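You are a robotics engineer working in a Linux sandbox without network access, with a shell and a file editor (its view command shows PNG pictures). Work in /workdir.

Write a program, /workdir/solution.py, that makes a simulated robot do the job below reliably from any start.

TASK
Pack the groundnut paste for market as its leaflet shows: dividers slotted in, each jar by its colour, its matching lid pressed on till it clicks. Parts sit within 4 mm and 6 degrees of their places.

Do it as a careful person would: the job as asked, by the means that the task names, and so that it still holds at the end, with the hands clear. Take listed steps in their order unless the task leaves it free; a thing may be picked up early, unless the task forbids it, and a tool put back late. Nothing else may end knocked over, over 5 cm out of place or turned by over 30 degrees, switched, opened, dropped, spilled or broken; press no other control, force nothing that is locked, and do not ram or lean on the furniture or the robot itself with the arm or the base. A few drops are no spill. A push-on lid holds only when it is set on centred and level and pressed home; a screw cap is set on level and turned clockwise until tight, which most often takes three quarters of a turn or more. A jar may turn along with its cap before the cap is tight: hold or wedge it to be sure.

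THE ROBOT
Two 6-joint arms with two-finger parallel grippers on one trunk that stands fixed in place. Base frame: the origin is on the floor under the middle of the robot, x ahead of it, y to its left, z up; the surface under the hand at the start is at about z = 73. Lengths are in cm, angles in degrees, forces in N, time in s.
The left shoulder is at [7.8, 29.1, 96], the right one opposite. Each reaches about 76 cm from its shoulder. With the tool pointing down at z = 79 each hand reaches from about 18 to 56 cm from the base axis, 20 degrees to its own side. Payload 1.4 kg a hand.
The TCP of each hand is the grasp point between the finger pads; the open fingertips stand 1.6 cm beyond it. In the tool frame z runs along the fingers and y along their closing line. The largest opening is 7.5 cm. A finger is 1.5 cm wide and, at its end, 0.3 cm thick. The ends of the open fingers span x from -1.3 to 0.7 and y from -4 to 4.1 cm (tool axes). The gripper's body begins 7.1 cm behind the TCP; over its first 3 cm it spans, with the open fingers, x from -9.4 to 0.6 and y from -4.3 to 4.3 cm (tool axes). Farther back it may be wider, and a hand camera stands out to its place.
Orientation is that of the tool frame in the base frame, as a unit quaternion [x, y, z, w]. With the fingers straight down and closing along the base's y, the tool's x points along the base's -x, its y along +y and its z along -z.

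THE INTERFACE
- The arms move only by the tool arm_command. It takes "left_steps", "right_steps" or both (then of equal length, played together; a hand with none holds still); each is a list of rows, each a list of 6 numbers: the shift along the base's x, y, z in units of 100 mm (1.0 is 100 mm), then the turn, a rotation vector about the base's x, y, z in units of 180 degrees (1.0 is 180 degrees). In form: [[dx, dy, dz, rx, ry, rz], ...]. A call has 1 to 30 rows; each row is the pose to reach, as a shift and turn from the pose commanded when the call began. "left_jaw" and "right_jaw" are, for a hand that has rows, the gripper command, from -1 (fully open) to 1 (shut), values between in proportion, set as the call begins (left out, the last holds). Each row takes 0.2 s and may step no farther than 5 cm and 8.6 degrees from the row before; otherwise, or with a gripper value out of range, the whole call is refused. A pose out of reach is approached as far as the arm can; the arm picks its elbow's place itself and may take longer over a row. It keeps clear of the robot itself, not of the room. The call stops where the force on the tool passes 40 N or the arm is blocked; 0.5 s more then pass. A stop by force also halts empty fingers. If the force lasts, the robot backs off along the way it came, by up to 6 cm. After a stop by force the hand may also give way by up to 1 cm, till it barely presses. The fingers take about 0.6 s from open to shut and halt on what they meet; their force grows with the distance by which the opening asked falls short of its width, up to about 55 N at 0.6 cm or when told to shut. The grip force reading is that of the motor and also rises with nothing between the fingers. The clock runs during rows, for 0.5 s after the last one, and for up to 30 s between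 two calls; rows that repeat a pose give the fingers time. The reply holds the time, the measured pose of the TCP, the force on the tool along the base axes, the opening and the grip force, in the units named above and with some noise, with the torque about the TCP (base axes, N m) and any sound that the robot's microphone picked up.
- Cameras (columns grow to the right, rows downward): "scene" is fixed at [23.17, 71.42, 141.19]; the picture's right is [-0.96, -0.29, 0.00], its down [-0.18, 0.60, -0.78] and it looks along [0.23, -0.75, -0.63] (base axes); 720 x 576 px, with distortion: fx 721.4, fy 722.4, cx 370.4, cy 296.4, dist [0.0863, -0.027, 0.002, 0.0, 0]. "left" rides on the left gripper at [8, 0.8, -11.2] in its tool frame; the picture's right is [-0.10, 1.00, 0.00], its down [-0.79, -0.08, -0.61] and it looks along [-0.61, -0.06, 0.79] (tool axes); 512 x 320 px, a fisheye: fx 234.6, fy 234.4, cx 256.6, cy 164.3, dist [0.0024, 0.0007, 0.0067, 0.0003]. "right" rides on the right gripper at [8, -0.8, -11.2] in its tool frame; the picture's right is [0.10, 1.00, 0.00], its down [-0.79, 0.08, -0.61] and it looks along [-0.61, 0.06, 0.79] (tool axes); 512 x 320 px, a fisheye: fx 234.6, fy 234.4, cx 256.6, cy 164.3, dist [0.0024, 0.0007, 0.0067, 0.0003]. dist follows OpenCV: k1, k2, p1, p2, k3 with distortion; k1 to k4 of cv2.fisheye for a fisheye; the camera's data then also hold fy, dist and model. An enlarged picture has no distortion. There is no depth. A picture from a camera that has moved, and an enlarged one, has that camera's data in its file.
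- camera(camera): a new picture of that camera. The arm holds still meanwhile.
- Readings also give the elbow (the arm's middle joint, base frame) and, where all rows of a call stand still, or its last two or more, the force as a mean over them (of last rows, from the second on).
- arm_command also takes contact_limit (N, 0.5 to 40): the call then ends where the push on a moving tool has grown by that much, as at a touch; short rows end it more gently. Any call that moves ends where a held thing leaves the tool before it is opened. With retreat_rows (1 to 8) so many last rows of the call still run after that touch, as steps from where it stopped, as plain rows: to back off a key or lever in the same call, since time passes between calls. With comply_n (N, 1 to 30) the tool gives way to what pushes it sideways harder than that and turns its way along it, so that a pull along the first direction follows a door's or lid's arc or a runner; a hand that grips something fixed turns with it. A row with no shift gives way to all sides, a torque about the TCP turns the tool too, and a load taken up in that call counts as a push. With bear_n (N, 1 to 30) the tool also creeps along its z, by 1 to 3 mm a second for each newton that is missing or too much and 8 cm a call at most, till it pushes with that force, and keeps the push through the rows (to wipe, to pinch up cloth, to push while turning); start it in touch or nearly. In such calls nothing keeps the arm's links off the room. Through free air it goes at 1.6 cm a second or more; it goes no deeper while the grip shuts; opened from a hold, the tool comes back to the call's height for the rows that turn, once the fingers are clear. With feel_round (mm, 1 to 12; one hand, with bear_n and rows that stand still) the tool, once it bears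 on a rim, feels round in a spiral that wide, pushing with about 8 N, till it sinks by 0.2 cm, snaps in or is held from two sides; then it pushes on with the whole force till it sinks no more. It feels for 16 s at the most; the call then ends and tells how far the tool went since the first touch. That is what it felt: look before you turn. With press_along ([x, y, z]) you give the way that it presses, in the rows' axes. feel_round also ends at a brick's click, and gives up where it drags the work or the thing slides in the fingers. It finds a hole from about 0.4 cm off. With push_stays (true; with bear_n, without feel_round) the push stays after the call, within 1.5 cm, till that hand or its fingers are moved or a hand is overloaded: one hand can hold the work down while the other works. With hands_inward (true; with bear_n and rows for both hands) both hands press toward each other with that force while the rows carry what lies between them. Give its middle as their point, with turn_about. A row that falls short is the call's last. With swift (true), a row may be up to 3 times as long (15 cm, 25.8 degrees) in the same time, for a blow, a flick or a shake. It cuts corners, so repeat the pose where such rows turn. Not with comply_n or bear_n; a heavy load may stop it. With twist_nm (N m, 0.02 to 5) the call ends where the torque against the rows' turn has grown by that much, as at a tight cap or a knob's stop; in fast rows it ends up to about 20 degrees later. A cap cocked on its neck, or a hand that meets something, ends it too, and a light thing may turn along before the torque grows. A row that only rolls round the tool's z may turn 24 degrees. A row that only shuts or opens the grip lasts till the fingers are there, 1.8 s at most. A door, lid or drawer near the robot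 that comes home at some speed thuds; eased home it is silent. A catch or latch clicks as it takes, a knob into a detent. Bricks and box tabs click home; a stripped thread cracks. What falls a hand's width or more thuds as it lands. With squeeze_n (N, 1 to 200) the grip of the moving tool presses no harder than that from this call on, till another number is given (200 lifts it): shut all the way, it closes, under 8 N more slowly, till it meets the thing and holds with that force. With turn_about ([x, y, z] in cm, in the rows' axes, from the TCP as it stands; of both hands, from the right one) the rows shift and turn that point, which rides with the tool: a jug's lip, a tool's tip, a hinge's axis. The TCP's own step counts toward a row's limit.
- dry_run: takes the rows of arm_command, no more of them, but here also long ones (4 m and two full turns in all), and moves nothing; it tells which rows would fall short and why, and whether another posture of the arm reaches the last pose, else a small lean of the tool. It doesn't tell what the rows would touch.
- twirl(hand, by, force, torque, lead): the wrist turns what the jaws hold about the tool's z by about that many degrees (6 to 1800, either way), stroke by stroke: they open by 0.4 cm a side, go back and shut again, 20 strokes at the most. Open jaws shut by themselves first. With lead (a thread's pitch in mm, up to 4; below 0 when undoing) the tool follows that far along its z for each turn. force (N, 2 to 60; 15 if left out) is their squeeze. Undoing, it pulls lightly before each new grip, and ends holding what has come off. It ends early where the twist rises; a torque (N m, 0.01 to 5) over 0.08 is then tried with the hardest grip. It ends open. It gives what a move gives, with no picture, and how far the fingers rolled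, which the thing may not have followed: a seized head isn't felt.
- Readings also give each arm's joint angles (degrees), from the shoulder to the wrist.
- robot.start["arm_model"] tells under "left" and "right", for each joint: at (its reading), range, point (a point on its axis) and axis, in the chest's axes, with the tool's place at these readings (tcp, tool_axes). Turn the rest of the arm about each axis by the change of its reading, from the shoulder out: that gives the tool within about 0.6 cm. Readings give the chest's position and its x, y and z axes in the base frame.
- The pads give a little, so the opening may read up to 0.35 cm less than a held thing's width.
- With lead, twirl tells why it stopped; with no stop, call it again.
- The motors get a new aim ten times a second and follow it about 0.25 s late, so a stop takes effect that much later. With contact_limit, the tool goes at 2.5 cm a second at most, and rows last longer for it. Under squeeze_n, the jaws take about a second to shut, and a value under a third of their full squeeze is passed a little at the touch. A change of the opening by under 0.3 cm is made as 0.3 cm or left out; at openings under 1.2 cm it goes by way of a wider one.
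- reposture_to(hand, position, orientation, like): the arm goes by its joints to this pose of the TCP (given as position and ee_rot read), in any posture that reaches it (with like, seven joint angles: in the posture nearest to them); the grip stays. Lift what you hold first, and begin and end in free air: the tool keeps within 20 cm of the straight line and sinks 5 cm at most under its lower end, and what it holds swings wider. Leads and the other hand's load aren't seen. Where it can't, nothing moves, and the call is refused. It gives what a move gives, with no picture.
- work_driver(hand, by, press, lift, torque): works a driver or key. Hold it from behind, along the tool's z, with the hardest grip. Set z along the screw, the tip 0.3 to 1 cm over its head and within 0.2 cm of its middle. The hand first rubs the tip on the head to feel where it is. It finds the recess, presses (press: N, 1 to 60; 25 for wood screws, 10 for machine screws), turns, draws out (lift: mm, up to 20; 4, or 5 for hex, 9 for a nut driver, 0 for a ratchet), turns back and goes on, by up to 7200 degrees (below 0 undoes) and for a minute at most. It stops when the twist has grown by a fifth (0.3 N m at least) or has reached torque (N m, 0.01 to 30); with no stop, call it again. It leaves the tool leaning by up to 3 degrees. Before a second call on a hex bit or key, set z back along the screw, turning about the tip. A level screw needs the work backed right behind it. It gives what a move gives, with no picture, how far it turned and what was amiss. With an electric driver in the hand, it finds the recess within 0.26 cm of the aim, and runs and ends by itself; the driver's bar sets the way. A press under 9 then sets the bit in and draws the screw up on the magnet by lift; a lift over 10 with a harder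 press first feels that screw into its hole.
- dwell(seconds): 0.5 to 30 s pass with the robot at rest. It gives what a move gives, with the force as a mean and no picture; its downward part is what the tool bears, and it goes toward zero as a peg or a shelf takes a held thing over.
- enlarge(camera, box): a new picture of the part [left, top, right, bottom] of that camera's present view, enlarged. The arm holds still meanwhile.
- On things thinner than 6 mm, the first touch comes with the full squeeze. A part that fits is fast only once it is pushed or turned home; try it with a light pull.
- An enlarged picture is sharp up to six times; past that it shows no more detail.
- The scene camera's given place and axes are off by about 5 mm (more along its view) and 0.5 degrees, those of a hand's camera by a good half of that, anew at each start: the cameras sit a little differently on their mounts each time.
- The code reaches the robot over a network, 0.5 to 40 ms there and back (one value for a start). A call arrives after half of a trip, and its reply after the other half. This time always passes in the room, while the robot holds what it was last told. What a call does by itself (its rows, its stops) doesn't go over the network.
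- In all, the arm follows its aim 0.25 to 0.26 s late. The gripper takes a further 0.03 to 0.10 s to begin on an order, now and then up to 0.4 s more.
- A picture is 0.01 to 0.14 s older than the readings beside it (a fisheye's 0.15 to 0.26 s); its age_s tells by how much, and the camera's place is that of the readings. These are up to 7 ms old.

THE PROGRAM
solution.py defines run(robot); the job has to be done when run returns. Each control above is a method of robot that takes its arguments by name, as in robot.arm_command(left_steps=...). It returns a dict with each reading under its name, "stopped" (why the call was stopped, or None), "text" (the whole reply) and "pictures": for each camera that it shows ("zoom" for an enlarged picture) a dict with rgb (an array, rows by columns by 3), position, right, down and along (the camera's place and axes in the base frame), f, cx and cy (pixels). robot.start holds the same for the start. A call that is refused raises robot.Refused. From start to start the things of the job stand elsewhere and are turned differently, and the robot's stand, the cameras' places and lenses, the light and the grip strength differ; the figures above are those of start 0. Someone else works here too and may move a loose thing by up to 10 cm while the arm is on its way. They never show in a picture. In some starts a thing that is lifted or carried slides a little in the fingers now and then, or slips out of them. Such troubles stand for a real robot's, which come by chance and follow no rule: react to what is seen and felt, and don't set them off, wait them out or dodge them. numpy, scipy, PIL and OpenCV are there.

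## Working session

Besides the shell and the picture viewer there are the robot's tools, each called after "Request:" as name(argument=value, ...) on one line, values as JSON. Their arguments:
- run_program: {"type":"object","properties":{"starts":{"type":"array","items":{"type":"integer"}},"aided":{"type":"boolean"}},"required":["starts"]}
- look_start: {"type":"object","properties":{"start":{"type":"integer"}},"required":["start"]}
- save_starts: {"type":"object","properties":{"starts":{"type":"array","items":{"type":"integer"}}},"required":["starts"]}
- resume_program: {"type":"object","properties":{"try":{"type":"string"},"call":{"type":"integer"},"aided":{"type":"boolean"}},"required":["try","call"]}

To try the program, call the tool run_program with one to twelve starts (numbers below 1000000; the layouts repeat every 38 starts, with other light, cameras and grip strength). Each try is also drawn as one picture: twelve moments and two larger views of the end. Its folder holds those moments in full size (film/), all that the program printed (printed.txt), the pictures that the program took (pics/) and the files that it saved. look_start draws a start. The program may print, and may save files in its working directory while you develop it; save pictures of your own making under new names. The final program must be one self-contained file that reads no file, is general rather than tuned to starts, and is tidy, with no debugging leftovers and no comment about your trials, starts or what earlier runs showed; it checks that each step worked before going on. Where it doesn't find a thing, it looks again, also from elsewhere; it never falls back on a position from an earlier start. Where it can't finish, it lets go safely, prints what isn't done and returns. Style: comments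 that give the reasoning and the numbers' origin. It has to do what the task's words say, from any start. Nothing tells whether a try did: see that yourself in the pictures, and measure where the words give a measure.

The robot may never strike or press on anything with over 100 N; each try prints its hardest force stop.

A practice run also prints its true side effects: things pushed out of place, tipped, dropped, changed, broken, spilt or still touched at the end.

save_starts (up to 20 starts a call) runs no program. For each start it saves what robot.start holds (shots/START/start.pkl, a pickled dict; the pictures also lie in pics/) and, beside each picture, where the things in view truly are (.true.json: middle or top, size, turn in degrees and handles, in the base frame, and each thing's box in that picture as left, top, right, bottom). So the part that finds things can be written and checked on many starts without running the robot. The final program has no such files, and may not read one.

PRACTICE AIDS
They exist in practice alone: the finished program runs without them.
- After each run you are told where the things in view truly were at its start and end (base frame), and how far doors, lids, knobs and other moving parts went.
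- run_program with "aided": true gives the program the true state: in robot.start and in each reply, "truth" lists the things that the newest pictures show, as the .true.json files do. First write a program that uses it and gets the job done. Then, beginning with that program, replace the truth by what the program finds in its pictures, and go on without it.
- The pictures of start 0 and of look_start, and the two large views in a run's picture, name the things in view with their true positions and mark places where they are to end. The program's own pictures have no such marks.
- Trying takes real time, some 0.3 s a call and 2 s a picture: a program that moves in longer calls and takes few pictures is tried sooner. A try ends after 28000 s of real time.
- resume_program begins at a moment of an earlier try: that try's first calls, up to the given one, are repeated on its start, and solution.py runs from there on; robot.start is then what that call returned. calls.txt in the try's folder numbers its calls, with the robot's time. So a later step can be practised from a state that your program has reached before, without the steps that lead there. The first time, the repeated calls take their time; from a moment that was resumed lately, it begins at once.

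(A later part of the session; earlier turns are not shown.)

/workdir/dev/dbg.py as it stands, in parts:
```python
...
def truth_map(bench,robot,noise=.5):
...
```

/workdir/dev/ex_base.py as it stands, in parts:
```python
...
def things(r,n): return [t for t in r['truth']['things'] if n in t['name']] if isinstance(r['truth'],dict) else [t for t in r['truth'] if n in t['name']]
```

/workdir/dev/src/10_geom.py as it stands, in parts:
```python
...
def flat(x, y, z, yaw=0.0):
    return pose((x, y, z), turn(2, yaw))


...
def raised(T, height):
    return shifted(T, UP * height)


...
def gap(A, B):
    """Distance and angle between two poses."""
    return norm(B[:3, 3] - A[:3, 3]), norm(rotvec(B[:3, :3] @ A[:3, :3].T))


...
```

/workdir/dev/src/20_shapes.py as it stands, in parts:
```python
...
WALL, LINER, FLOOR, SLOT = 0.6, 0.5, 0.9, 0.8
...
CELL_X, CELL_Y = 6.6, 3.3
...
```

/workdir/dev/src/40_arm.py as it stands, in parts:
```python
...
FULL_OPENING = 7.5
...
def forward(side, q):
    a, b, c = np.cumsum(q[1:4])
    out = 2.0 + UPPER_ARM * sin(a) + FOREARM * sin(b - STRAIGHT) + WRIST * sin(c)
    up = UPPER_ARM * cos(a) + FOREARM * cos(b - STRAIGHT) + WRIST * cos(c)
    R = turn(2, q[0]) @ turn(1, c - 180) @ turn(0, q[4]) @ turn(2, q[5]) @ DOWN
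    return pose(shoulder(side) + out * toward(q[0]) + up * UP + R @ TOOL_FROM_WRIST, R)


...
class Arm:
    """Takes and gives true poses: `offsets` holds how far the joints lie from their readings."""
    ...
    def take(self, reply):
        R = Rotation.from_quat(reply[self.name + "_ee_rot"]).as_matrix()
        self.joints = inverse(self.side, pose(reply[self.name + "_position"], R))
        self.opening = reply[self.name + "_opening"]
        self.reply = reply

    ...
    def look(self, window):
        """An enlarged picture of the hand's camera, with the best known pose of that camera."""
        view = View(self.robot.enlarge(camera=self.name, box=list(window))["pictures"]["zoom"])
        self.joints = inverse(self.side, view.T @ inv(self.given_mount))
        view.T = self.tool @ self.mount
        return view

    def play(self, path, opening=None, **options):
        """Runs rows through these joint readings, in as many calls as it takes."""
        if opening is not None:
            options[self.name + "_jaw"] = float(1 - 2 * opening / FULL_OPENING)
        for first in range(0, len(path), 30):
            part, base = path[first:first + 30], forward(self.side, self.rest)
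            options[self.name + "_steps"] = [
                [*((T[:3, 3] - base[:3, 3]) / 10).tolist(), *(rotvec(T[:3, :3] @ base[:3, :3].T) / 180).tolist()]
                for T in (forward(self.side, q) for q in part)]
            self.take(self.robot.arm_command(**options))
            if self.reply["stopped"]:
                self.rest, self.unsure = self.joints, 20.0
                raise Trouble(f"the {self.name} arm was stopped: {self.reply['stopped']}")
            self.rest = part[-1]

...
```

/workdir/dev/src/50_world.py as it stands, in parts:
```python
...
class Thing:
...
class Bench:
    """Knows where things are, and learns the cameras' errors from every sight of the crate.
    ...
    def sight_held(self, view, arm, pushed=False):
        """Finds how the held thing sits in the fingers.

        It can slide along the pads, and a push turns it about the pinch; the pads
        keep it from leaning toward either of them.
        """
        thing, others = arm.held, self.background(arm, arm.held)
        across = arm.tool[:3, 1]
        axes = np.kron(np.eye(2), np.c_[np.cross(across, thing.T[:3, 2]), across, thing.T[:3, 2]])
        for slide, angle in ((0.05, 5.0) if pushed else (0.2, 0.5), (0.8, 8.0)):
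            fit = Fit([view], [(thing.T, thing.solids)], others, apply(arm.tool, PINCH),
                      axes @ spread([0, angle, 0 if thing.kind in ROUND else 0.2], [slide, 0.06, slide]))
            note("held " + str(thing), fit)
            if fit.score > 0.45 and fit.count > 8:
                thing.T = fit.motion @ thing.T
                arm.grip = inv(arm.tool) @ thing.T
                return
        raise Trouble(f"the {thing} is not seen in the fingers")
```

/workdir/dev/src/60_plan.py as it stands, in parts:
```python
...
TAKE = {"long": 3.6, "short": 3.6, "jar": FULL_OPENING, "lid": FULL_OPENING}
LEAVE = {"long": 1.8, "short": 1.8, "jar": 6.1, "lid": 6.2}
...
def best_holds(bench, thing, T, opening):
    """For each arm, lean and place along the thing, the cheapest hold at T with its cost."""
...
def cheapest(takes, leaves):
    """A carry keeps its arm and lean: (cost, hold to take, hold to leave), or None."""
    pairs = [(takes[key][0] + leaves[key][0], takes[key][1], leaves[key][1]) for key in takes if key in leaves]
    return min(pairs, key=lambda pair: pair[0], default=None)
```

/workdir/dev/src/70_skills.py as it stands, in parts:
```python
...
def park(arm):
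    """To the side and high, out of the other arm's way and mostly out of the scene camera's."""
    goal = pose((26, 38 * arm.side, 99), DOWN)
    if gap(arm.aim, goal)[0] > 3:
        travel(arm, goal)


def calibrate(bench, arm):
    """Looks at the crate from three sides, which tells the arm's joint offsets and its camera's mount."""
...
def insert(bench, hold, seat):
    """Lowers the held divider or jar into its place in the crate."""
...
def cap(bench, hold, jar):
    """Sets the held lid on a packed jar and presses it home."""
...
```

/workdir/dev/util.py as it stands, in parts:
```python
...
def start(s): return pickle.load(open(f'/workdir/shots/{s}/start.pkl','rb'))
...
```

```bash
cd /workdir/dev; cat src/60_plan.py src/70_skills.py dbg.py e7.py
```

```text
# ---------------------------------------------------------------------------
# Choosing grasps
# ---------------------------------------------------------------------------

# Per kind: the height of the fingertips over its foot, its width there, and the
# openings to take it and to let it go in the crate.
TIP = {"long": 1.6, "short": 1.6, "jar": 3.9, "lid": 0.35}
WIDTH = {"long": BOARD, "short": BOARD, "jar": 2 * JAR_R, "lid": 2 * LID_R}
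TAKE = {"long": 3.6, "short": 3.6, "jar": FULL_OPENING, "lid": FULL_OPENING}
LEAVE = {"long": 1.8, "short": 1.8, "jar": 6.1, "lid": 6.2}
# Where along a divider it may be taken; a short one has the long one under its middle.
ALONG = {"long": (0.0, -5.0, -7.0), "short": (-2.6,), "jar": (0.0,), "lid": (0.0,)}
# A lean adds reach, but lowers the camera behind the fingers toward the table.
TILTS = (5, 12, 19, 26, 32, 37, 41, 45, 48)


def hand_points(opening):
    """Balls that cover a hand, in tool axes: centres and radii. The first 72 are the fingers."""
    levels = np.array([(1.55, -0.4, 0.25), (0.6, -1.3, 0.45), (-0.35, -2.2, 0.6), (-1.3, -3.1, 0.8),
                       (-3.3, -5.6, 1.6), (-5.3, -8.0, 2.4)])
    balls = [(x, s * (opening / 2 + y), z, 0.1 if z > -2 else 0.4) for s in (-1, 1) for z, back, thick in levels
             for x in (0.65, (0.65 + back) / 2, back) for y in (0, thick)]
    balls += [(x, y, z, 0.6) for x in (0.9, -4.2, -9.4) for y in (-6.4, -3.2, 0, 3.2, 6.4) for z in (-6.4, -10)]
    balls += [(4, 0, -11.5, 1.2), (8.2, -0.8, -11.5, 2.0), (8.2, 0.8, -11.5, 2.0), (-4.4, 0, -15, 4.0)]
    return np.array(balls)[:, :3], np.array(balls)[:, 3]


def room(points, radii, things):
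    """The least gap between these balls and the things or the table."""
    gaps = points[:, 2] - TABLE
    for thing in things:
        local = apply(inv(thing.T), points)
        for solid in thing.hull:
            gaps = np.minimum(gaps, solid.distance(local))
    return (gaps - radii).min()


class Hold:
    """How a hand takes a thing: the lean, the heading, and how far along a divider."""

    def __init__(self, arm, kind, tilt, along, heading):
        self.arm, self.kind, self.tilt, self.along, self.heading = arm, kind, tilt, along, heading

    def tool(self, T):
        """The tool's pose for the thing standing at T."""
        heading = self.heading
        if self.kind not in ROUND:
            heading += (yaw_of(T) - heading + 90) % 180 - 90
        # The pinch lies 0.8 cm beyond the TCP, and the fingertips' corner is their lowest point.
        height = TIP[self.kind] + 1.55 * cos(self.tilt) + 0.65 * sin(self.tilt)
        spot = apply(T, (0, 0, TIP[self.kind])) + UP * (height - TIP[self.kind])
        return pose(spot + toward(heading) * (self.along - 0.8 * sin(self.tilt)), attitude(heading, self.tilt))


def best_holds(bench, thing, T, opening):
    """For each arm, lean and place along the thing, the cheapest hold at T with its cost."""
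    points, radii = hand_points(opening)
    others = [other for other in bench.things if other is not thing and norm(other.T[:2, 3] - T[:2, 3]) < 35]
    itself, best = Thing(thing.kind, T, thing.colour), {}
    for arm, tilt, along in itertools.product(bench.arms, TILTS, ALONG[thing.kind]):
        outward = bearing(T[:3, 3] - shoulder(arm.side))
        headings = outward + np.arange(-90, 91, 10) if thing.kind in ROUND else yaw_of(T) + np.array([0, 180])
        ranked = []
        for heading in headings:
            hold = Hold(arm, thing.kind, tilt, along, heading)
            tool = hold.tool(T)
            slack = min(arm.slack(tool), arm.slack(raised(tool, 8)))
            if slack > 0:
                strain = abs(tilt - 15) / 25 + abs(wrap(heading - outward)) / 120 + max(0, 15 - slack) / 6
                ranked.append((strain + abs(along) / 15, hold, tool))
        for strain, hold, tool in sorted(ranked, key=lambda entry: entry[0]):
            if strain >= best.get((arm, tilt, along), (np.inf,))[0]:
                break
            placed = apply(tool, points)
            free = min(room(placed[:72], radii[:72], others) + 0.3, room(placed[72:], radii[72:], others + [itself]))
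            cost = strain + 3 * max(0, 0.6 - free)
            if free > 0.1 and cost < best.get((arm, tilt, along), (np.inf,))[0]:
                best[arm, tilt, along] = cost, hold
    return best


def cheapest(takes, leaves):
    """A carry keeps its arm and lean: (cost, hold to take, hold to leave), or None."""
    pairs = [(takes[key][0] + leaves[key][0], takes[key][1], leaves[key][1]) for key in takes if key in leaves]
    return min(pairs, key=lambda pair: pair[0], default=None)


# ---------------------------------------------------------------------------
# Skills
# ---------------------------------------------------------------------------

# A lidded jar in the crate stands 7.5 cm high, and a plain move may sag by 1 cm.
CRUISE = TABLE + 9.2
SQUEEZE = {"long": 200, "short": 200, "jar": 35, "lid": 35}


def lowest(arm, tool):
    """The height of the lowest point of a hand and its load."""
    points, radii = hand_points(arm.opening)
    low = (apply(tool, points)[:, 2] - radii).min()
    if arm.held:
        low = min(low, apply(tool @ arm.grip, arm.held.hull[0].corners)[:, 2].min())
    return low


def travel(arm, goal, **options):
    """Up, over everything in a straight line, and down to the goal."""
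    start, poses = arm.aim, []
    joints = inverse(arm.side, start), inverse(arm.side, goal)
    for t in np.linspace(0, 1, 13):
        # The wrist turns as its joints would, so it never passes their limits.
        R = forward(arm.side, joints[0] + t * (joints[1] - joints[0]))[:3, :3]
        T = pose(between(start, goal, t)[:3, 3], R)
        poses.append(raised(T, max(0, CRUISE - lowest(arm, T))))
    arm.glide(poses + [goal], **options)


def park(arm):
    """To the side and high, out of the other arm's way and mostly out of the scene camera's."""
    goal = pose((26, 38 * arm.side, 99), DOWN)
    if gap(arm.aim, goal)[0] > 3:
        travel(arm, goal)


def calibrate(bench, arm):
    """Looks at the crate from three sides, which tells the arm's joint offsets and its camera's mount."""
    for swing, tilt in ((0, 10), (-50, 25), (50, 5)):
        middle = bench.crate.T[:3, 3]
        heading = bearing(middle - shoulder(arm.side)) + swing
        outward = unit((middle - shoulder(arm.side)) * [1, 1, 0])
        goal = pose(middle + 15 * UP - (4 + tilt / 3) * toward(heading), attitude(heading, tilt))
        while arm.slack(goal) < 8:
            goal = shifted(goal, -outward)
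        travel(arm, goal, opening=FULL_OPENING)
        arm.ease(goal)
        view = arm.look(NEAR)
        if swing == 0:
            bench.sight_fingers(view, arm)
        bench.sight_crate(view, arm)
        note("calibrated", arm, bench)


def take(bench, thing, hold):
    arm = hold.arm
    over = thing.hull[0].corners[:, 2].max() - TIP[thing.kind]
    travel(arm, raised(hold.tool(thing.T), over + 3), opening=TAKE[thing.kind])
    bench.sight(arm.look(NEAR), arm, thing, 1.0)
    arm.ease(raised(hold.tool(thing.T), over + 0.8), pace=0.8, fade=12)
    bench.sight(arm.look(NEAR), arm, thing, 0.25)
    for _ in range(3):
        arm.ease(hold.tool(thing.T))
        bench.sight(arm.look(NEAR), arm, thing, 0.2)
        miss = hold.tool(thing.T)[:3, 3] - arm.tool[:3, 3]
        note("take miss", miss, arm.joints, arm.rest, arm.reply[arm.name + "_wrist_force"])
        if norm(miss) < 0.3:
            break
    arm.jaws(0, rows=7, squeeze_n=SQUEEZE[thing.kind])
    note("grip", arm.opening, arm.reply[arm.name + "_gripper_force"])
    if abs(arm.opening - WIDTH[thing.kind] + 0.1) > 0.35:
        raise Trouble(f"the fingers closed to {arm.opening} cm on the {thing}")
    # The pads centre the thing between them and set it square to themselves.
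    grip = inv(arm.tool) @ thing.T
    up = unit(grip[:3, 2] * [1, 0, 1])
    across = np.array([0.0, 1.0 if grip[1, 1] > 0 else -1.0, 0.0])
    arm.held, arm.grip = thing, pose(grip[:3, 3] * [1, 0, 1], np.c_[np.cross(across, up), across, up])
    arm.unsure += 1
    arm.ease(raised(arm.tool, 2.0), fade=8)
    bench.sight_held(arm.look(NEAR), arm)


def tool_for(arm, hold, T):
    """The tool's pose that puts the held thing at T."""
    planned = hold.tool(T)
    held = planned @ arm.grip
    if arm.held.kind in ROUND:
        return pose(T[:3, 3], righting(held[:3, 2]) @ held[:3, :3]) @ inv(arm.grip)
    return T @ flat(0, 0, 0, 0 if held[:3, 0] @ T[:3, 0] > 0 else 180) @ inv(arm.grip)


def misfit(thing, T):
    """How far a thing's foot lies beside the place T, and how high over it, each at its worst end."""
    half = {"long": LONG / 2, "short": SHORT / 2}.get(thing.kind, 0)
    ends = apply(inv(T) @ thing.T, [(-half, 0, 0), (half, 0, 0)])
    ends = ends[np.argsort(ends[:, 0])] - [(-half, 0, 0), (half, 0, 0)]
    note("   ends", ends.ravel(), "tilt", round(tilt_of(inv(T) @ thing.T), 1))
    return abs(ends[:, :2]).max(), ends[:, 2].max()


def insert(bench, hold, seat):
    """Lowers the held divider or jar into its place in the crate."""
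    arm, thing = hold.arm, hold.arm.held

    def look(pushed=False):
        view = arm.look(NEAR)
        crate = bench.sight_crate(view, arm)
        bench.sight_held(view, arm, pushed)
        return crate @ seat

    def lower(place, height, free=True, **options):
        arm.ease(tool_for(arm, hold, raised(place, height)), free=free, **options)
        if not free:
            bench.loosen_crate(0.2, 0.7)
        place = look(not free)
        note("lower", height, arm.tool[:3, 3] - arm.aim[:3, 3], arm.reply[arm.name + "_wrist_force"])
        return (place, *misfit(thing, place))

    travel(arm, tool_for(arm, hold, raised(bench.crate.T @ seat, CRUISE - TABLE - FLOOR)))
    place, _, _ = lower(look(), 7.0 if thing.kind == "jar" else 5.0, pace=0.8)
    for attempt in range(8):
        place, beside, height = lower(place, RIM - FLOOR + 0.7)
        place, beside, height = lower(place, RIM - FLOOR - 1.0, pace=0.1, fade=8, free=False)
        if height < RIM - FLOOR - 0.5:
            break
    else:
        raise Trouble(f"the {thing} does not enter its place")
    place, beside, height = lower(place, 0.2 if thing.kind == "jar" else -0.1, fade=8, free=False)
    arm.jaws(LEAVE[thing.kind])
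    arm.held, thing.seat = None, seat
    bench.put_crate(bench.crate.T)
    arm.ease(raised(arm.tool, 3.5), pace=0.6, fade=6, free=False)
    view = arm.look(NEAR)
    crate = bench.sight_crate(view, arm)
    bench.sight(view, arm, thing, 0.2)
    misfit(thing, crate @ seat)
    thing.seat = inv(crate) @ thing.T


def cap(bench, hold, jar):
    """Sets the held lid on a packed jar and presses it home."""
    arm, lid = hold.arm, hold.arm.held

    def look(pushed=False):
        view = arm.look(NEAR)
        crate = bench.sight_crate(view, arm)
        jar.T = crate @ jar.seat
        if not pushed:
            bench.sight(view, arm, jar, 0.15)
            jar.seat = inv(crate) @ jar.T
        bench.sight_held(view, arm, pushed)
        return flat(*apply(jar.T, JAR_H * UP))

    def lower(place, height, free=True, **options):
        arm.ease(tool_for(arm, hold, raised(place, height)), free=free, **options)
        place = look(not free)
        note("lower", height, arm.tool[:3, 3] - arm.aim[:3, 3], arm.reply[arm.name + "_wrist_force"])
        return (place, *misfit(lid, place))

    travel(arm, tool_for(arm, hold, raised(jar.T, JAR_H + 2.5)))
    place, _, _ = lower(look(), 1.5)
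    place, _, _ = lower(place, 0.7)
    for height in (-0.7, -1.4, -2.2, -3.0, -4.0):
        _, beside, got = lower(place, height, pace=0.1, fade=6, free=False)
        if "click" in arm.reply["text"]:
            break
    arm.ease(raised(arm.tool, 0.0), fade=4, free=False)
    arm.jaws(LEAVE["lid"])
    arm.held = None
    arm.ease(raised(arm.tool, 3), pace=0.6, fade=6, free=False)
    view = arm.look(NEAR)
    crate = bench.sight_crate(view, arm)
    bench.sight(view, arm, lid, 0.3)
    misfit(lid, place)
    lid.seat = inv(crate) @ lid.T

# ---- development only
np.set_printoptions(precision=2,suppress=True,linewidth=200)
_N=[0];_CLOCK=[0]
def _overlay(view,bodies,others):
    im=np.clip(view.rgb[:,:,::-1],0,255).astype('uint8').copy()
    o=Outline(view,bodies,others)
    if len(o.points):
        px,n,l,_=o.linearise(np.eye(4),np.zeros(3))
        for p,nn,ll,c in zip(px,n,l,o.coloured):
            t=np.array([-nn[1],nn[0]])*min(ll*.15,2)
            cv2.line(im,tuple(((p-t)*16).astype(int)),tuple(((p+t)*16).astype(int)),(0,255,0) if c else (255,255,0),1,16,4)
    return im
def note(*a):
    if len(a)>1 and isinstance(a[1],Fit):
        f=a[1];_N[0]+=1
        print(f'    [{_N[0]}] {a[0]} score {f.score:.2f} n {f.count} z {norm(f.z):.1f}',f.spread@f.z)
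        im=_overlay(f.views[0],[(f.motion@T,s) for T,s in f.bodies],f.others)
        cv2.putText(im,f'{_N[0]} {a[0]} {f.score:.2f}',(3,14),0,.5,(0,255,0),1)
        cv2.imwrite(f'f{_N[0]:04d}.jpg',im,[1,85])
    elif a[0]=='calibrated': print('  calibrated',a[1].name,a[1].offsets,np.sqrt(np.diag(a[2].cov))[:12],a[2].state[18:])
    else: print(' ',*a)
_play=Arm.play
def _p(self,path,opening=None,**o):
    try:_play(self,path,opening,**o)
    finally:
        r=self.reply;t=r['text']
        snd=[l for l in t.split('\n') if 'sound' in l.lower() or 'hear' in l.lower() or 'click' in l.lower() or 'thud' in l.lower()]
        if snd or r['stopped']: print('  SOUND/STOP',snd,r['stopped'],r['clock'])
Arm.play=_p
def truth_map(bench,robot,noise=.5):
    rng=np.random.default_rng(0);L=robot.camera(camera='scene')['truth']
    L=L['things'] if isinstance(L,dict) else L
    rgb=None
    for t in L:
        T=flat(t['centre'][0]+noise*rng.normal(),t['centre'][1]+noise*rng.normal(),t['foot_top_z'][0],t['yaw']);n=t['name']
        if 'crate' in n: bench.crate=Thing('crate',T);bench.things.append(bench.crate);bench.put_crate(T)
        elif 'rack' in n: pass
        elif 'divider' in n: bench.things.append(Thing(n.split()[0],T))
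        elif 'paste jar' in n: bench.things.append(Thing('jar',T,'red' if 'crunchy' in n else 'yellow'))
        elif 'lid' in n: bench.things.append(Thing('lid',T,None if 0 else 'red'))
    v=View(robot.camera(camera='scene')['pictures']['scene'])
    for t in bench.things:
        if t.kind=='lid':
            c=features(sample(v.rgb,v.project(t.T[:3,3]+1.6*UP)[None]))[0];t.colour='red' if c[1]>c[2] else 'yellow';t.solids=lid_shape(t.colour)
    d=[t for t in bench.things if t.kind in('long','short')];m=np.mean([t.T[:3,3] for t in d],0)
    bench.things.append(Thing('rack',flat(m[0],m[1],TABLE,yaw_of(d[0].T))))
    print([str(t) for t in bench.things])
def carry(bench,thing,seat,jar=None):
    plan=cheapest(best_holds(bench,thing,thing.T,TAKE[thing.kind]),best_holds(bench,thing,bench.crate.T@seat,LEAVE[thing.kind]))
    if not plan: print('NO PLAN',thing);return
    c,a,b=plan;print('PLAN',thing,round(c,2),a.arm.name,a.tilt,a.along,round(a.heading),round(b.heading),a.arm.reply['clock'])
    for o in bench.arms:
        if o is not a.arm: park(o)
    take(bench,thing,a)
    if jar: cap(bench,b,jar)
    else: insert(bench,b,seat)
def run(robot):
    bench=Bench(robot)
    for a in bench.arms: park(a)
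    truth_map(bench,robot)
    for a in bench.arms[::-1]: calibrate(bench,a);park(a)
    T=bench.things
    carry(bench,[t for t in T if t.kind=='long'][0],flat(0,0,FLOOR))
    for t,s in zip([t for t in T if t.kind=='short'],(-1,1)): carry(bench,t,flat(s*CROSS_X,0,FLOOR,90))
    J=[t for t in T if t.kind=='jar' and t.colour=='red']
    for t,s in zip(J,(1,0,-1)): carry(bench,t,flat(s*CELL_X,CELL_Y,FLOOR))
    for t,j in zip([t for t in T if t.kind=='lid' and t.colour=='red'],J):
        if j.seat is not None: carry(bench,t,raised(j.seat,5),j)
    for a in bench.arms: park(a)
```

View /workdir/start0/pics/000_scene.png

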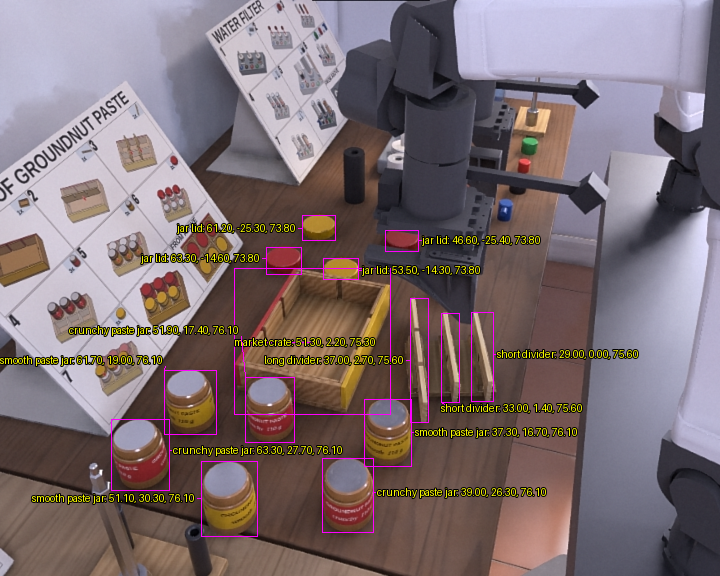

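```bash
cd /workdir; ls runs | tail -20; cat runs/017_start6/printed.txt | cut -c1-170 | head -120; cat dev/lib.py dev/fs.py dev/mk.sh
```

```text
005_start0
006_start0
006_start3
007_start3
008_start3
009_start0
010_start28
010_start34
011_start28
011_start34
012_start0
012_start3
013_start3
014_start3
015_start3
015_start5
016_start3
016_start5
017_start3
017_start6
['the crate', 'long divider', 'short divider', 'short divider', 'yellow jar', 'yellow jar', 'yellow jar', 'red jar', 'red jar', 'red jar', 'yellow lid', 'red lid', 'red l
    [1] fingers score 0.60 n 73 z 1.8 [-0.02 -0.03  0.01 -0.22 -0.36 -0.18]
    [2] crate score 0.81 n 697 z 2.5 [ 4.14 -0.2   3.27 -1.    2.27  0.75]
  calibrated right [-0.3   0.09  0.69  2.46 -2.32  0.39] [1.   1.2  1.2  1.5  1.5  3.   0.9  0.58 1.   0.59 0.54 2.46] [ 38.65  11.79 -84.06]
    [3] crate score 0.76 n 576 z 2.1 [-0.66  0.63 -0.34  0.17  0.25 -0.07]
  calibrated right [-0.08 -0.12  1.14  2.13 -2.77 -1.54] [1.   1.2  1.2  1.5  1.5  3.   0.89 0.52 0.88 0.53 0.27 1.06] [ 38.77  11.85 -85.93]
    [4] crate score 0.73 n 545 z 2.2 [ 0.53 -0.41  0.13  0.2   0.14 -0.07]
  calibrated right [-0.02  0.07  0.67  2.76 -2.85 -2.22] [1.   1.2  1.2  1.5  1.5  3.   0.89 0.43 0.77 0.45 0.21 0.9 ] [ 38.78  11.79 -86.48]
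    [5] fingers score 0.54 n 59 z 0.9 [-0.02 -0.07  0.   -0.13  0.13  0.12]
    [6] crate score 0.74 n 558 z 1.4 [-0.12 -2.22 -0.71  1.32 -0.26  0.24]
  calibrated left [-0.07 -0.1   0.17  1.84 -0.82  0.82] [0.44 0.7  0.85 0.54 0.39 1.07 0.44 0.42 0.75 0.44 0.21 0.86] [ 38.84  11.75 -86.58]
    [7] crate score 0.75 n 590 z 1.1 [ 0.27  0.5  -0.09 -0.08 -0.04 -0.15]
  calibrated left [ 0.15  0.01 -0.03  1.79 -1.12  0.08] [0.38 0.55 0.68 0.42 0.23 0.72 0.32 0.42 0.75 0.44 0.21 0.73] [ 38.94  11.66 -87.11]
    [8] crate score 0.75 n 613 z 0.9 [-0.01 -0.04  0.12  0.06 -0.11  0.02]
  calibrated left [ 0.21 -0.01  0.03  1.8  -1.15 -0.02] [0.35 0.46 0.61 0.34 0.19 0.65 0.28 0.42 0.74 0.44 0.21 0.69] [ 38.94  11.65 -87.11]
PLAN long divider 0.97 right 19 0.0 100 93 36.9
    [9] long divider score 0.80 n 140 z 1.7 [ 0.17 -0.29  0.33 -1.32  0.01  0.08]
    [10] long divider score 0.90 n 114 z 1.6 [-0.01 -0.37 -0.6   0.18 -0.15  0.08]
    [11] long divider score 0.82 n 126 z 1.0 [ 0.27  0.03  0.01 -0.11 -0.1   0.03]
  take miss [-0.12 -0.14 -0.06] [63.66 43.34 92.24 25.26 13.86 37.18] [63.56 43.4  92.32 25.24 13.99 37.43] [-0.7, -0.7, 0.5]
  grip 0.51 59.1
    [12] held long divider score 0.71 n 36 z 1.2 [ 0.18  0.03 -0.02 -0.03  0.07 -0.2 ]
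    [13] crate score 0.80 n 485 z 3.8 [ 0.23 -0.19  0.08  0.13  0.23  0.46]
    [14] held long divider score 0.60 n 36 z 1.0 [ 0.15  0.    0.06 -0.02 -0.11 -0.11]
    [15] crate score 0.80 n 485 z 1.3 [ 0.09 -0.3  -0.05  0.11  0.08  0.04]
    [16] held long divider score 0.62 n 35 z 0.6 [ 0.08  0.    0.04 -0.02  0.   -0.08]
  lower 5.0 [-0.06  0.14  0.12] [-6.8, -7.9, -0.6]
     ends [-0.22 -0.14  5.37 -0.22 -0.12  5.29] tilt 0.2
    [17] crate score 0.79 n 472 z 1.6 [-0.17 -0.3   0.   -0.06  0.08 -0.12]
    [18] held long divider score 0.58 n 37 z 0.5 [ 0.04  0.    0.02 -0.02  0.02 -0.05]
  lower 4.3999999999999995 [-0.2   0.04 -0.73] [2.6, 4.1, -2.0]
     ends [ 0.06 -0.17  3.2   0.06 -0.24  3.36] tilt 0.7
    [19] crate score 0.78 n 450 z 1.5 [-0.12 -0.26  0.14 -0.15  0.09 -0.12]
    [20] held long divider score 0.58 n 37 z 0.9 [ 2.24  0.09  0.02 -0.02 -0.04 -0.  ]
  lower 2.6999999999999997 [0.18 0.45 0.42] [8.5, 9.2, 2.5]
     ends [-0.5   0.4   3.68 -0.53  0.31  2.63] tilt 3.1
    [21] crate score 0.79 n 483 z 1.3 [-0.01 -0.13 -0.02  0.17  0.03 -0.04]
    [22] held long divider score 0.57 n 34 z 0.3 [-0.01 -0.    0.04 -0.   -0.01 -0.02]
  lower 4.3999999999999995 [-0.05  0.15  0.3 ] [-3.8, -4.9, -2.3]
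     ends [-0.14 -0.23  4.75 -0.14 -0.23  4.77] tilt 0.2
    [23] crate score 0.79 n 463 z 1.0 [-0.12 -0.19  0.17 -0.04 -0.03 -0.09]
    [24] held long divider score 0.62 n 37 z 0.2 [ 0.99  0.04  0.03 -0.   -0.   -0.  ]
  lower 2.6999999999999997 [0.08 0.18 0.48] [-6.2, -6.4, -1.8]
     ends [-0.29  0.3   3.51 -0.3   0.16  2.95] tilt 1.6
    [25] crate score 0.80 n 488 z 1.0 [-0.17  0.02  0.11 -0.1   0.03 -0.06]
    [26] held long divider score 0.63 n 35 z 0.6 [ 0.02  0.    0.04  0.01 -0.08 -0.06]
  lower 4.3999999999999995 [0.05 0.05 0.08] [-5.4, -7.2, -2.0]
     ends [0.09 0.23 4.48 0.09 0.18 4.39] tilt 0.4
    [27] crate score 0.79 n 449 z 0.7 [-0.14 -0.08 -0.01 -0.01  0.02 -0.06]
    [28] held long divider score 0.65 n 48 z 1.8 [ 8.07  0.34  0.15  0.03 -0.   -0.01]
  lower 2.6999999999999997 [0.18 0.43 0.8 ] [-1.9, -2.5, -0.2]
     ends [-0.77  0.21  5.09 -1.02  0.25  1.97] tilt 9.0
Traceback (most recent call last):
  File "solution.py", line 1164, in run
    carry(bench,[t for t in T if t.kind=='long'][0],flat(0,0,FLOOR))
    ~~~~~^^^^^^^^^^^^^^^^^^^^^^^^^^^^^^^^^^^^^^^^^^^^^^^^^^^^^^^^^^^
  File "solution.py", line 1157, in carry
    else: insert(bench,b,seat)
          ~~~~~~^^^^^^^^^^^^^^
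  File "solution.py", line 1047, in insert
    place, beside, height = lower(place, RIM - FLOOR + 0.7)
                            ~~~~~^^^^^^^^^^^^^^^^^^^^^^^^^^
  File "solution.py", line 1037, in lower
    arm.ease(tool_for(arm, hold, raised(place, height)), free=free, **options)
    ~~~~~~~~^^^^^^^^^^^^^^^^^^^^^^^^^^^^^^^^^^^^^^^^^^^^^^^^^^^^^^^^^^^^^^^^^^
  File "solution.py", line 697, in ease
    self.play([q + DEAD_BAND * size * (-1) ** (i // 2) for i, (q, size) in enumerate(part)] + path[-1:], **options)
    ~~~~~~~~~^^^^^^^^^^^^^^^^^^^^^^^^^^^^^^^^^^^^^^^^^^^^^^^^^^^^^^^^^^^^^^^^^^^^^^^^^^^^^^^^^^^^^^^^^^^^^^^^^^^^^^
  File "solution.py", line 1125, in _p
    try:_play(self,path,opening,**o)
        ~~~~~^^^^^^^^^^^^^^^^^^^^^^^
  File "solution.py", line 662, in play
    self.take(self.robot.arm_command(**options))
              ~~~~~~~~~~~~~~~~~~~~~~^^^^^^^^^^^
Refused: row 3 steps farther than a row can; nothing moved
import glob,os,sys
from util import *
for _f in sorted(glob.glob('/workdir/dev/src/*.py')): exec(compile(open(_f).read(),_f,'exec'),globals())
np.set_printoptions(precision=2,suppress=True,linewidth=170)
def overlay(view,bodies,others=(),k=1.0,im=None,col=None):
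    if im is None:
        im=np.clip(view.rgb[:,:,::-1],0,255).astype('uint8').copy()
        if k!=1: im=cv2.resize(im,None,fx=k,fy=k,interpolation=cv2.INTER_CUBIC)
    o=Outline(view,bodies,others)
    if len(o.points):
        px,n,l,_=o.linearise(np.eye(4),np.zeros(3))
        for p,nn,ll,c in zip(px,n,l,o.coloured):
            t=np.array([-nn[1],nn[0]])*min(ll*.2,3);a=((p-t+.5)*k-.5)*16;b=((p+t+.5)*k-.5)*16
            cv2.line(im,tuple(a.astype(int)),tuple(b.astype(int)),col or((0,255,0) if c else (255,255,0)),1,16,4)
    return im
def tool_of(r,h): return pose(r[h+'_position'],Rotation.from_quat(r[h+'_ee_rot']).as_matrix())
def true_pose(t): return flat(t['centre'][0],t['centre'][1],t['foot_top_z'][0],t['yaw'])
import sys,glob
from util import *
# fs.py run n1 n2 ... (a-b ranges)  -> v/a.png
d=sorted(glob.glob(f'/workdir/runs/{sys.argv[1]}*'))[-1]
ns=[]
for a in sys.argv[2:]:
    ns+=list(range(int(a.split('-')[0]),int(a.split('-')[-1])+1))
ims=[cv2.imread(f'{d}/f{n:04d}.jpg') for n in ns];ims=[i for i in ims if i is not None]
sheet(ims,min(len(ims),3 if len(ims)<7 else 4),'/workdir/dev/v/a.png',1 if len(ims)<7 else .8)
#!/bin/bash
cd /workdir/dev; cat src/*.py "$@" > ../solution.py; python3 -m py_compile ../solution.py
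```

```bash
cd /workdir; ls runs; ls runs/012_start0 runs/012_start3 runs/009_start0 | head -40; ls dev; python3 - <<'E'
import pickle,glob
for f in sorted(glob.glob('runs/*/*.pkl')):
    d=pickle.load(open(f,'rb'))
    print(f,type(d),len(d))
    x=d[0] if isinstance(d,list) else d
    print('   ',list(x.keys())[:14] if isinstance(x,dict) else [type(y) for y in x])
E
```

```text
003_start1
004_start0
005_start0
006_start0
006_start3
007_start3
008_start3
009_start0
010_start28
010_start34
011_start28
011_start34
012_start0
012_start3
013_start3
014_start3
015_start3
015_start5
016_start3
016_start5
017_start3
017_start6
runs/009_start0:
calls.txt
film
film.png
pics
printed.txt
solution.py

runs/012_start0:
calls.txt
film
film.png
log.pkl
pics
printed.txt
solution.py

runs/012_start3:
calls.txt
film
film.png
log.pkl
pics
printed.txt
solution.py
cam0.py
dbg.py
e1.py
e10.py
e2.py
e3.py
e4.py
e5.py
e6.py
e7.py
e8.py
e9.py
ex_base.py
ex_kin.py
fits.pkl
fs.py
geo1.py
geo2.py
kin0.py
kin1.py
lib.py
mk.sh
ov.py
p.py
sh.py
src
t1.py
t2.py
t3.py
t4.py
t5.py
top.py
util.py
v
runs/005_start0/log.pkl <class 'list'> 201
    [<class 'str'>, <class 'numpy.ndarray'>, <class 'numpy.ndarray'>, <class 'numpy.ndarray'>, <class 'numpy.ndarray'>, <class 'float'>, <class 'numpy.ndarray'>]
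runs/011_start28/log.pkl <class 'tuple'> 3
    [<class 'list'>, <class 'list'>, <class 'dict'>]
runs/011_start34/log.pkl <class 'tuple'> 3
    [<class 'list'>, <class 'list'>, <class 'dict'>]
runs/012_start0/log.pkl <class 'dict'> 2
    ['ramp', 'pulse']
runs/012_start3/log.pkl <class 'dict'> 2
    ['ramp', 'pulse']
runs/014_start3/log.pkl <class 'tuple'> 2
    [<class 'list'>, <class 'numpy.ndarray'>]
runs/016_start3/log.pkl <class 'list'> 24
    [<class 'int'>, <class 'numpy.ndarray'>, <class 'list'>, <class 'numpy.float64'>, <class 'numpy.ndarray'>, <class 'numpy.ndarray'>]
runs/016_start5/log.pkl <class 'list'> 24
    [<class 'int'>, <class 'numpy.ndarray'>, <class 'list'>, <class 'numpy.float64'>, <class 'numpy.ndarray'>, <class 'numpy.ndarray'>]
```

```bash
cd /workdir/dev; python3 - <<'E'
import re
p='src/40_arm.py'; s=open(p).read()
s=s.replace('''        if opening is not None:
            options[self.name + "_jaw"] = float(1 - 2 * opening / FULL_OPENING)
        for first in range(0, len(path), 30):''','''        if opening is not None:
            options[self.name + "_jaw"] = float(1 - 2 * opening / FULL_OPENING)
        # A row may step 5 cm and 8.6 degrees at most; longer steps are split.
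        chain, path = [self.rest] + list(path), []
        for a, b in zip(chain, chain[1:]):
            shift, angle = gap(forward(self.side, a), forward(self.side, b))
            path += list(np.linspace(a, b, int(max(shift / 4.5, angle / 7.8)) + 2)[1:])
        for first in range(0, len(path), 30):''')
s=s.replace('''        """An enlarged picture of the hand's camera, with the best known pose of that camera."""
''','''        """An enlarged picture of the hand's camera, with the best known pose of that camera."""
        # The picture is older than its readings, so the elbow must have stopped ringing.
        for _ in range(4):
            before = self.tool
            self.play([self.rest])
            if gap(before, self.tool)[0] < 0.05:
                break
''')
open(p,'w').write(s)
p='src/50_world.py'; s=open(p).read()
s=s.replace('if fit.score > 0.45 and fit.count > 8:','if fit.score > 0.3 and fit.count > 8:')
open(p,'w').write(s)
p='dbg.py'; s=open(p).read()
s=s.replace('''        r=self.reply;t=r['text']
''','''        r=self.reply;t=r['text']
        _LOG.append((self.side,self.rest.copy(),self.joints.copy(),r[self.name+'_wrist_force'],r[self.name+'_ft_torque'],r['clock'],len(path),bool(self.held)))
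''')
s=s.replace("_play=Arm.play","import pickle,sys\n_LOG=[]\n_play=Arm.play")
s+='''class Proxy:
    def __init__(s,r): s.r=r;s.n=0;s.start=r.start;s.Refused=r.Refused
    def __getattr__(s,k):
        f=getattr(s.r,k)
        def g(**a):
            s.n+=1;return f(**a)
        return g
def snap(bench,name):
    T=bench.things
    d=dict(n=bench.robot.n,state=bench.state,cov=bench.cov,things=[(t.kind,t.T,t.colour,t.seat) for t in T],
      arms=[(a.rest,a.unsure,a.mount,a.given_mount,T.index(a.held) if a.held else None,a.grip) for a in bench.arms],start=bench.robot.start['pictures'])
    pickle.dump(d,open(name+'.pkl','wb'));print('SNAP',name,'call',bench.robot.n)
def unsnap(robot,path):
    d=pickle.load(open(path,'rb'));robot.start=dict(robot.start,pictures=d['start']);b=Bench(robot);b.state[:]=d['state'];b.cov=d['cov']
    for k,T,c,s in d['things']:
        t=Thing(k,T,c);t.seat=s;b.things.append(t)
        if k=='crate': b.crate=t
    for a,(a.rest,a.unsure,a.mount,a.given_mount,h,a.grip) in zip(b.arms,d['arms']): a.held=None if h is None else b.things[h]
    return b
def guarded(f):
    def run(robot):
        try: f(Proxy(robot))
        except Exception as e:
            import traceback;tb=traceback.extract_tb(e.__traceback__);print('FAILED',repr(e),[(x.name,x.lineno) for x in tb][-5:])
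        pickle.dump(_LOG,open('log.pkl','wb'))
        print('.'*10+'\\n'*1900)
    return run
def carry(bench,thing,seat,jar=None):
    plan=cheapest(best_holds(bench,thing,thing.T,TAKE[thing.kind]),best_holds(bench,thing,bench.crate.T@seat,LEAVE[thing.kind]))
    if not plan: print('NO PLAN',thing);return
    c,a,b=plan;print('PLAN',thing,round(c,2),a.arm.name,a.tilt,a.along,round(a.heading),round(b.heading),a.arm.reply['clock'])
    for o in bench.arms:
        if o is not a.arm: park(o)
    take(bench,thing,a)
    snap(bench,'s%d'%bench.robot.n)
    if jar: cap(bench,b,jar)
    else: insert(bench,b,seat)
'''
open(p,'w').write(s)
E
cat > e7.py <<'E'
@guarded
def run(robot):
    bench=Bench(robot)
    for a in bench.arms: park(a)
    truth_map(bench,robot)
    for a in bench.arms[::-1]: calibrate(bench,a);park(a)
    T=bench.things
    snap(bench,'cal')
    J=[t for t in T if t.kind=='jar' and t.colour=='red'][:2]
    for t,s in zip(J,(1,0,-1)): carry(bench,t,flat(s*CELL_X,CELL_Y,FLOOR))
    for t,j in zip([t for t in T if t.kind=='lid' and t.colour=='red'],J):
        if j.seat is not None: carry(bench,t,raised(j.seat,5),j)
    for a in bench.arms: park(a)
E
./mk.sh dbg.py e7.py
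```

```text
(no output)
```

Request:
run_program(starts=[3,6], aided=true)

```text
start 3: the program ran to its end; ended at 359 s after 194 calls; force stops 0; side effects: none; picture: runs/018_start3/film.png
truly, at the start (base frame, cm): market crate middle [48.6, 1.6, 75.3], turned -93.0 degrees; long divider middle [31.2, 0.1, 75.6], turned -58.0 degrees; short divider middle [24.1, -4.2, 75.6], turned -58.0 degrees; short divider middle [27.7, -2.0, 75.6], turned -58.0 degrees; smooth paste jar middle [62.5, 20.9, 76.1], turned 156.0 degrees; smooth paste jar middle [44.5, 26.9, 76.1], turned -85.0 degrees; smooth paste jar middle [30.3, 20.0, 76.1], turned -36.0 degrees; crunchy paste jar middle [53.5, 26.9, 76.1], turned -110.0 degrees; crunchy paste jar middle [48.4, 18.4, 76.1], turned 114.0 degrees; crunchy paste jar middle [36.6, 28.5, 76.1], turned -174.0 degrees; jar lid middle [55.2, -29.3, 73.8], turned 49.0 degrees; jar lid middle [44.3, -14.3, 73.8], turned 5.0 degrees; jar lid middle [32.5, -27.5, 73.8], turned -172.0 degrees; jar lid middle [53.1, -16.4, 73.8], turned 11.0 degrees; jar lid middle [45.0, -26.7, 73.8], turned -15.0 degrees; jar lid middle [31.6, -15.8, 73.8], turned 16.0 degrees
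truly, at the end (base frame, cm): market crate middle [48.7, 1.7, 75.3], turned -93.0 degrees; long divider middle [31.2, 0.1, 75.6], turned -58.0 degrees; short divider middle [24.1, -4.2, 75.6], turned -58.0 degrees; short divider middle [27.7, -2.0, 75.6], turned -58.0 degrees; smooth paste jar middle [62.5, 20.9, 76.1], turned 156.0 degrees; smooth paste jar middle [44.5, 26.9, 76.1], turned -85.0 degrees; smooth paste jar middle [30.3, 20.0, 76.1], turned -36.0 degrees; crunchy paste jar middle [51.7, -4.9, 76.9], turned -141.0 degrees; crunchy paste jar middle [52.3, 1.9, 76.9], turned 89.0 degrees; crunchy paste jar middle [36.6, 28.5, 76.1], turned -174.0 degrees; jar lid middle [55.2, -29.3, 73.8], turned 49.0 degrees; jar lid middle [44.3, -14.3, 73.8], turned 5.0 degrees; jar lid middle [32.5, -27.5, 73.8], turned -172.0 degrees; jar lid middle [51.7, -4.9, 79.7], turned 19.0 degrees; jar lid middle [52.3, 1.9, 79.7], turned 16.0 degrees; jar lid middle [31.6, -15.8, 73.8], turned 16.0 degrees
-0.01 -0.01]
  lower -3.0 [0.56 0.46 1.44] [-4.0, -3.7, 0.6]
     ends [ 0.79  0.47 -1.52  0.79  0.47 -1.52] tilt 2.2
    [89] crate score 0.60 n 167 z 0.8 [-0.04 -0.21  0.04 -0.04 -0.   -0.04]
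    [90] held red lid score 0.68 n 16 z 0.1 [-0.16  0.22  0.    0.   -0.   -0.  ]
  lower -4.0 [0.64 0.49 2.39] [4.8, 3.2, 5.4]
     ends [ 0.85  0.53 -1.54  0.85  0.53 -1.54] tilt 2.1
    [91] crate score 0.67 n 232 z 1.3 [ 0.06  0.22 -0.1   0.14  0.02  0.04]
    [92] red lid score 0.70 n 36 z 0.8 [-0.02 -0.04  0.   -0.07  0.01  0.11]
     ends [ 0.63  0.54 -1.47  0.63  0.54 -1.47] tilt 2.1
..........

start 6: the program ran to its end; ended at 275 s after 147 calls; force stops 0; side effects: none; picture: runs/018_start6/film.png
truly, at the start (base frame, cm): market crate middle [39.7, 12.0, 75.3], turned -87.0 degrees; long divider middle [26.0, 10.4, 75.6], turned -80.0 degrees; short divider middle [17.7, 9.0, 75.6], turned -80.0 degrees; short divider middle [21.8, 9.7, 75.6], turned -80.0 degrees; smooth paste jar middle [55.0, 14.1, 76.1], turned 172.0 degrees; smooth paste jar middle [40.6, 35.7, 76.1], turned -85.0 degrees; smooth paste jar middle [26.2, 25.5, 76.1], turned -31.0 degrees; crunchy paste jar middle [54.4, 24.5, 76.1], turned 58.0 degrees; crunchy paste jar middle [40.6, 27.8, 76.1], turned -83.0 degrees; crunchy paste jar middle [26.7, 34.5, 76.1], turned -77.0 degrees; jar lid middle [52.2, -14.8, 73.8], turned -61.0 degrees; jar lid middle [36.3, -3.9, 73.8], turned -91.0 degrees; jar lid middle [32.0, -14.1, 73.8], turned 92.0 degrees; jar lid middle [55.5, -4.7, 73.8], turned -154.0 degrees; jar lid middle [40.1, -11.4, 73.8], turned -6.0 degrees; jar lid middle [26.1, -5.9, 73.8], turned -85.0 degrees
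truly, at the end (base frame, cm): market crate middle [39.9, 12.0, 75.3], turned -87.0 degrees; long divider middle [26.0, 10.4, 75.6], turned -80.0 degrees; short divider middle [17.7, 9.0, 75.6], turned -80.0 degrees; short divider middle [21.8, 9.7, 75.6], turned -80.0 degrees; smooth paste jar middle [55.0, 14.1, 76.1], turned 172.0 degrees; smooth paste jar middle [40.6, 35.7, 76.1], turned -85.0 degrees; smooth paste jar middle [26.2, 25.5, 76.1], turned -31.0 degrees; crunchy paste jar middle [43.9, 5.4, 76.9], turned 14.0 degrees; crunchy paste jar middle [43.2, 12.4, 76.9], turned -115.0 degrees; crunchy paste jar middle [26.7, 34.5, 76.1], turned -77.0 degrees; jar lid middle [52.2, -14.8, 73.8], turned -61.0 degrees; jar lid middle [35.2, -1.8, 73.8], turned -96.0 degrees; jar lid middle [32.0, -14.1, 73.8], turned 92.0 degrees; jar lid middle [55.5, -4.7, 73.8], turned -154.0 degrees; jar lid middle [43.9, 5.4, 79.7], turned 27.0 degrees; jar lid middle [26.1, -5.9, 73.8], turned -85.0 degrees
.   -0.01  0.    0.01]
  lower -4.0 [ 0.96 -0.5   2.33] [2.2, -1.3, 7.7]
     ends [ 1.02 -0.55 -1.57  1.02 -0.55 -1.57] tilt 2.4
    [66] crate score 0.81 n 217 z 1.0 [ 0.02 -0.11  0.    0.03 -0.09  0.08]
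    [67] red lid score 0.71 n 34 z 1.4 [-0.01 -0.01  0.   -0.16  0.    0.19]
     ends [ 0.93 -0.58 -1.45  0.93 -0.58 -1.45] tilt 2.4
PLAN red lid 0.46 left 12 0.0 -59 -26 270.2
    [68] red lid score 0.10 n 8 z 4.0 [ 0.01  0.02  0.    3.99 -0.24  0.04]
FAILED Trouble('the red lid is not where it was') [('run', 1184), ('run', 1211), ('carry', 1196), ('take', 995), ('sight', 826)]
..........
```

```bash
cd /workdir; grep -v "^    \[" runs/018_start3/printed.txt | grep -v '^$' | cut -c1-190 | sed -n '8,200p'
```

```text
SNAP cal call 30
PLAN red jar 1.41 left 32 0.0 -4 -37 69.6
  take miss [-0.11  0.07 -0.  ] [ -3.35  37.03 104.94   4.18  -1.5    0.61] [ -3.35  37.11 104.97   4.25  -1.47   0.54] [0.3, 0.0, -0.3]
  grip 5.25 31.6
SNAP s44 call 44
  lower 7.0 [-0.09  0.03 -0.14] [0.0, -0.4, -2.0]
     ends [-0.21 -0.31  6.45 -0.21 -0.31  6.45] tilt 1.4
  lower 4.3999999999999995 [-0.11  0.05 -0.11] [-0.6, 0.6, -2.2]
     ends [-0.1  -0.14  4.08 -0.1  -0.14  4.08] tilt 0.7
  lower 2.6999999999999997 [-0.01 -0.05  0.27] [-0.3, 0.1, -1.3]
     ends [0.02 0.03 3.02 0.02 0.03 3.02] tilt 0.5
  lower 0.2 [-0.25  0.1   0.01] [1.7, -1.2, -1.3]
     ends [-0.14 -0.29  0.15 -0.14 -0.29  0.15] tilt 0.6
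     ends [-0.14 -0.2  -0.02 -0.14 -0.2  -0.02] tilt 0.2
PLAN red jar 0.54 left 19 0.0 -16 -41 128.9
  take miss [-0.3   0.17 -0.61] [-15.32  37.28  99.08  21.74  -0.89   1.58] [-15.22  37.63  99.37  21.58  -0.95   1.47] [-1.8, 1.4, -1.1]
  take miss [-0.06  0.08 -0.33] [-15.3   37.39  99.51  21.52  -0.84   1.59] [-15.22  37.76  99.5   21.46  -0.89   1.46] [1.8, -0.3, -0.8]
  take miss [-0.09  0.13 -0.27] [-15.24  37.65  99.27  21.71  -1.     1.6 ] [-15.21  37.91  99.28  21.64  -0.94   1.46] [-1.0, -0.7, -0.5]
  grip 5.28 31.8
SNAP s83 call 83
  lower 7.0 [-0.04 -0.1  -0.1 ] [-1.2, 0.1, -2.6]
     ends [ 0.17 -0.19  6.67  0.17 -0.19  6.67] tilt 0.4
  lower 4.3999999999999995 [-0.19  0.05 -0.32] [-7.0, 3.5, -3.6]
     ends [-0.11 -0.41  3.83 -0.11 -0.41  3.83] tilt 0.7
  lower 2.6999999999999997 [-0.08  0.02 -0.14] [-3.4, 2.5, -3.0]
     ends [-0.07 -0.11  2.58 -0.07 -0.11  2.58] tilt 0.3
  lower 0.2 [-0.19  0.08 -0.11] [-1.5, 0.7, -2.7]
     ends [-0.04 -0.17  0.02 -0.04 -0.17  0.02] tilt 0.2
     ends [-0.02 -0.19  0.01 -0.02 -0.19  0.01] tilt 0.3
PLAN red lid 0.52 right 19 0.0 16 29 37.6
  take miss [ 0.08 -0.14 -0.05] [ 9.32 53.43 80.71 28.15  1.51  2.47] [ 9.29 53.62 80.45 28.27  1.52  2.52] [0.9, 0.6, -0.6]
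  grip 5.34 31.0
SNAP s119 call 119
  lower 1.5 [-0.01 -0.01 -0.01] [1.4, 1.1, -0.6]
     ends [-0.02 -0.02  1.35 -0.02 -0.02  1.35] tilt 0.1
  lower 0.7 [-0.04  0.02 -0.04] [0.4, 0.5, -0.1]
     ends [-0.05  0.03  0.52 -0.05  0.03  0.52] tilt 0.2
  lower -0.7 [-0.08  0.07  0.16] [-5.7, -1.8, -1.2]
     ends [ 0.07  0.03 -0.55  0.07  0.03 -0.55] tilt 1.7
  lower -1.4 [-0.12  0.02  0.29] [-6.3, -3.7, -0.1]
     ends [-0.03 -0.02 -1.13 -0.03 -0.02 -1.13] tilt 0.1
  lower -2.2 [0.36 0.16 0.72] [5.2, 2.4, 2.7]
     ends [ 0.47  0.15 -1.46  0.47  0.15 -1.46] tilt 1.3
  lower -3.0 [0.51 0.28 1.48] [5.6, 2.2, 4.5]
     ends [ 0.68  0.28 -1.47  0.68  0.28 -1.47] tilt 1.7
  lower -4.0 [0.62 0.25 2.45] [0.8, -0.1, 6.1]
     ends [ 0.76  0.3  -1.47  0.76  0.3  -1.47] tilt 2.0
     ends [ 0.47  0.2  -1.43  0.47  0.2  -1.43] tilt 2.0
PLAN red lid 1.03 right 26 0.0 5 35 279.9
  take miss [-0.04  0.09 -0.08] [  4.59  34.48 119.51   1.33  -0.41  -3.43] [  4.59  34.6  119.64   1.06  -0.41  -3.4 ] [0.0, 0.2, -0.3]
  grip 5.38 31.5
SNAP s163 call 163
  lower 1.5 [-0.04 -0.06 -0.06] [-2.5, -2.0, -1.5]
     ends [-0.06 -0.06  1.09 -0.06 -0.06  1.09] tilt 0.2
  lower 0.7 [0.12 0.08 0.16] [-4.4, -3.5, -2.5]
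     ends [0.27 0.19 0.92 0.27 0.19 0.92] tilt 0.7
  lower -0.7 [0.01 0.03 0.02] [2.6, 0.9, -0.7]
     ends [ 0.13 -0.01 -0.71  0.13 -0.01 -0.71] tilt 1.4
  lower -1.4 [0.21 0.18 0.4 ] [3.8, 2.9, 0.2]
     ends [ 0.25  0.21 -0.99  0.25  0.21 -0.99] tilt 1.1
  lower -2.2 [0.3  0.27 0.69] [0.3, -1.3, 0.0]
     ends [ 0.4   0.27 -1.48  0.4   0.27 -1.48] tilt 1.7
  lower -3.0 [0.56 0.46 1.44] [-4.0, -3.7, 0.6]
     ends [ 0.79  0.47 -1.52  0.79  0.47 -1.52] tilt 2.2
  lower -4.0 [0.64 0.49 2.39] [4.8, 3.2, 5.4]
     ends [ 0.85  0.53 -1.54  0.85  0.53 -1.54] tilt 2.1
     ends [ 0.63  0.54 -1.47  0.63  0.54 -1.47] tilt 2.1
..........
```

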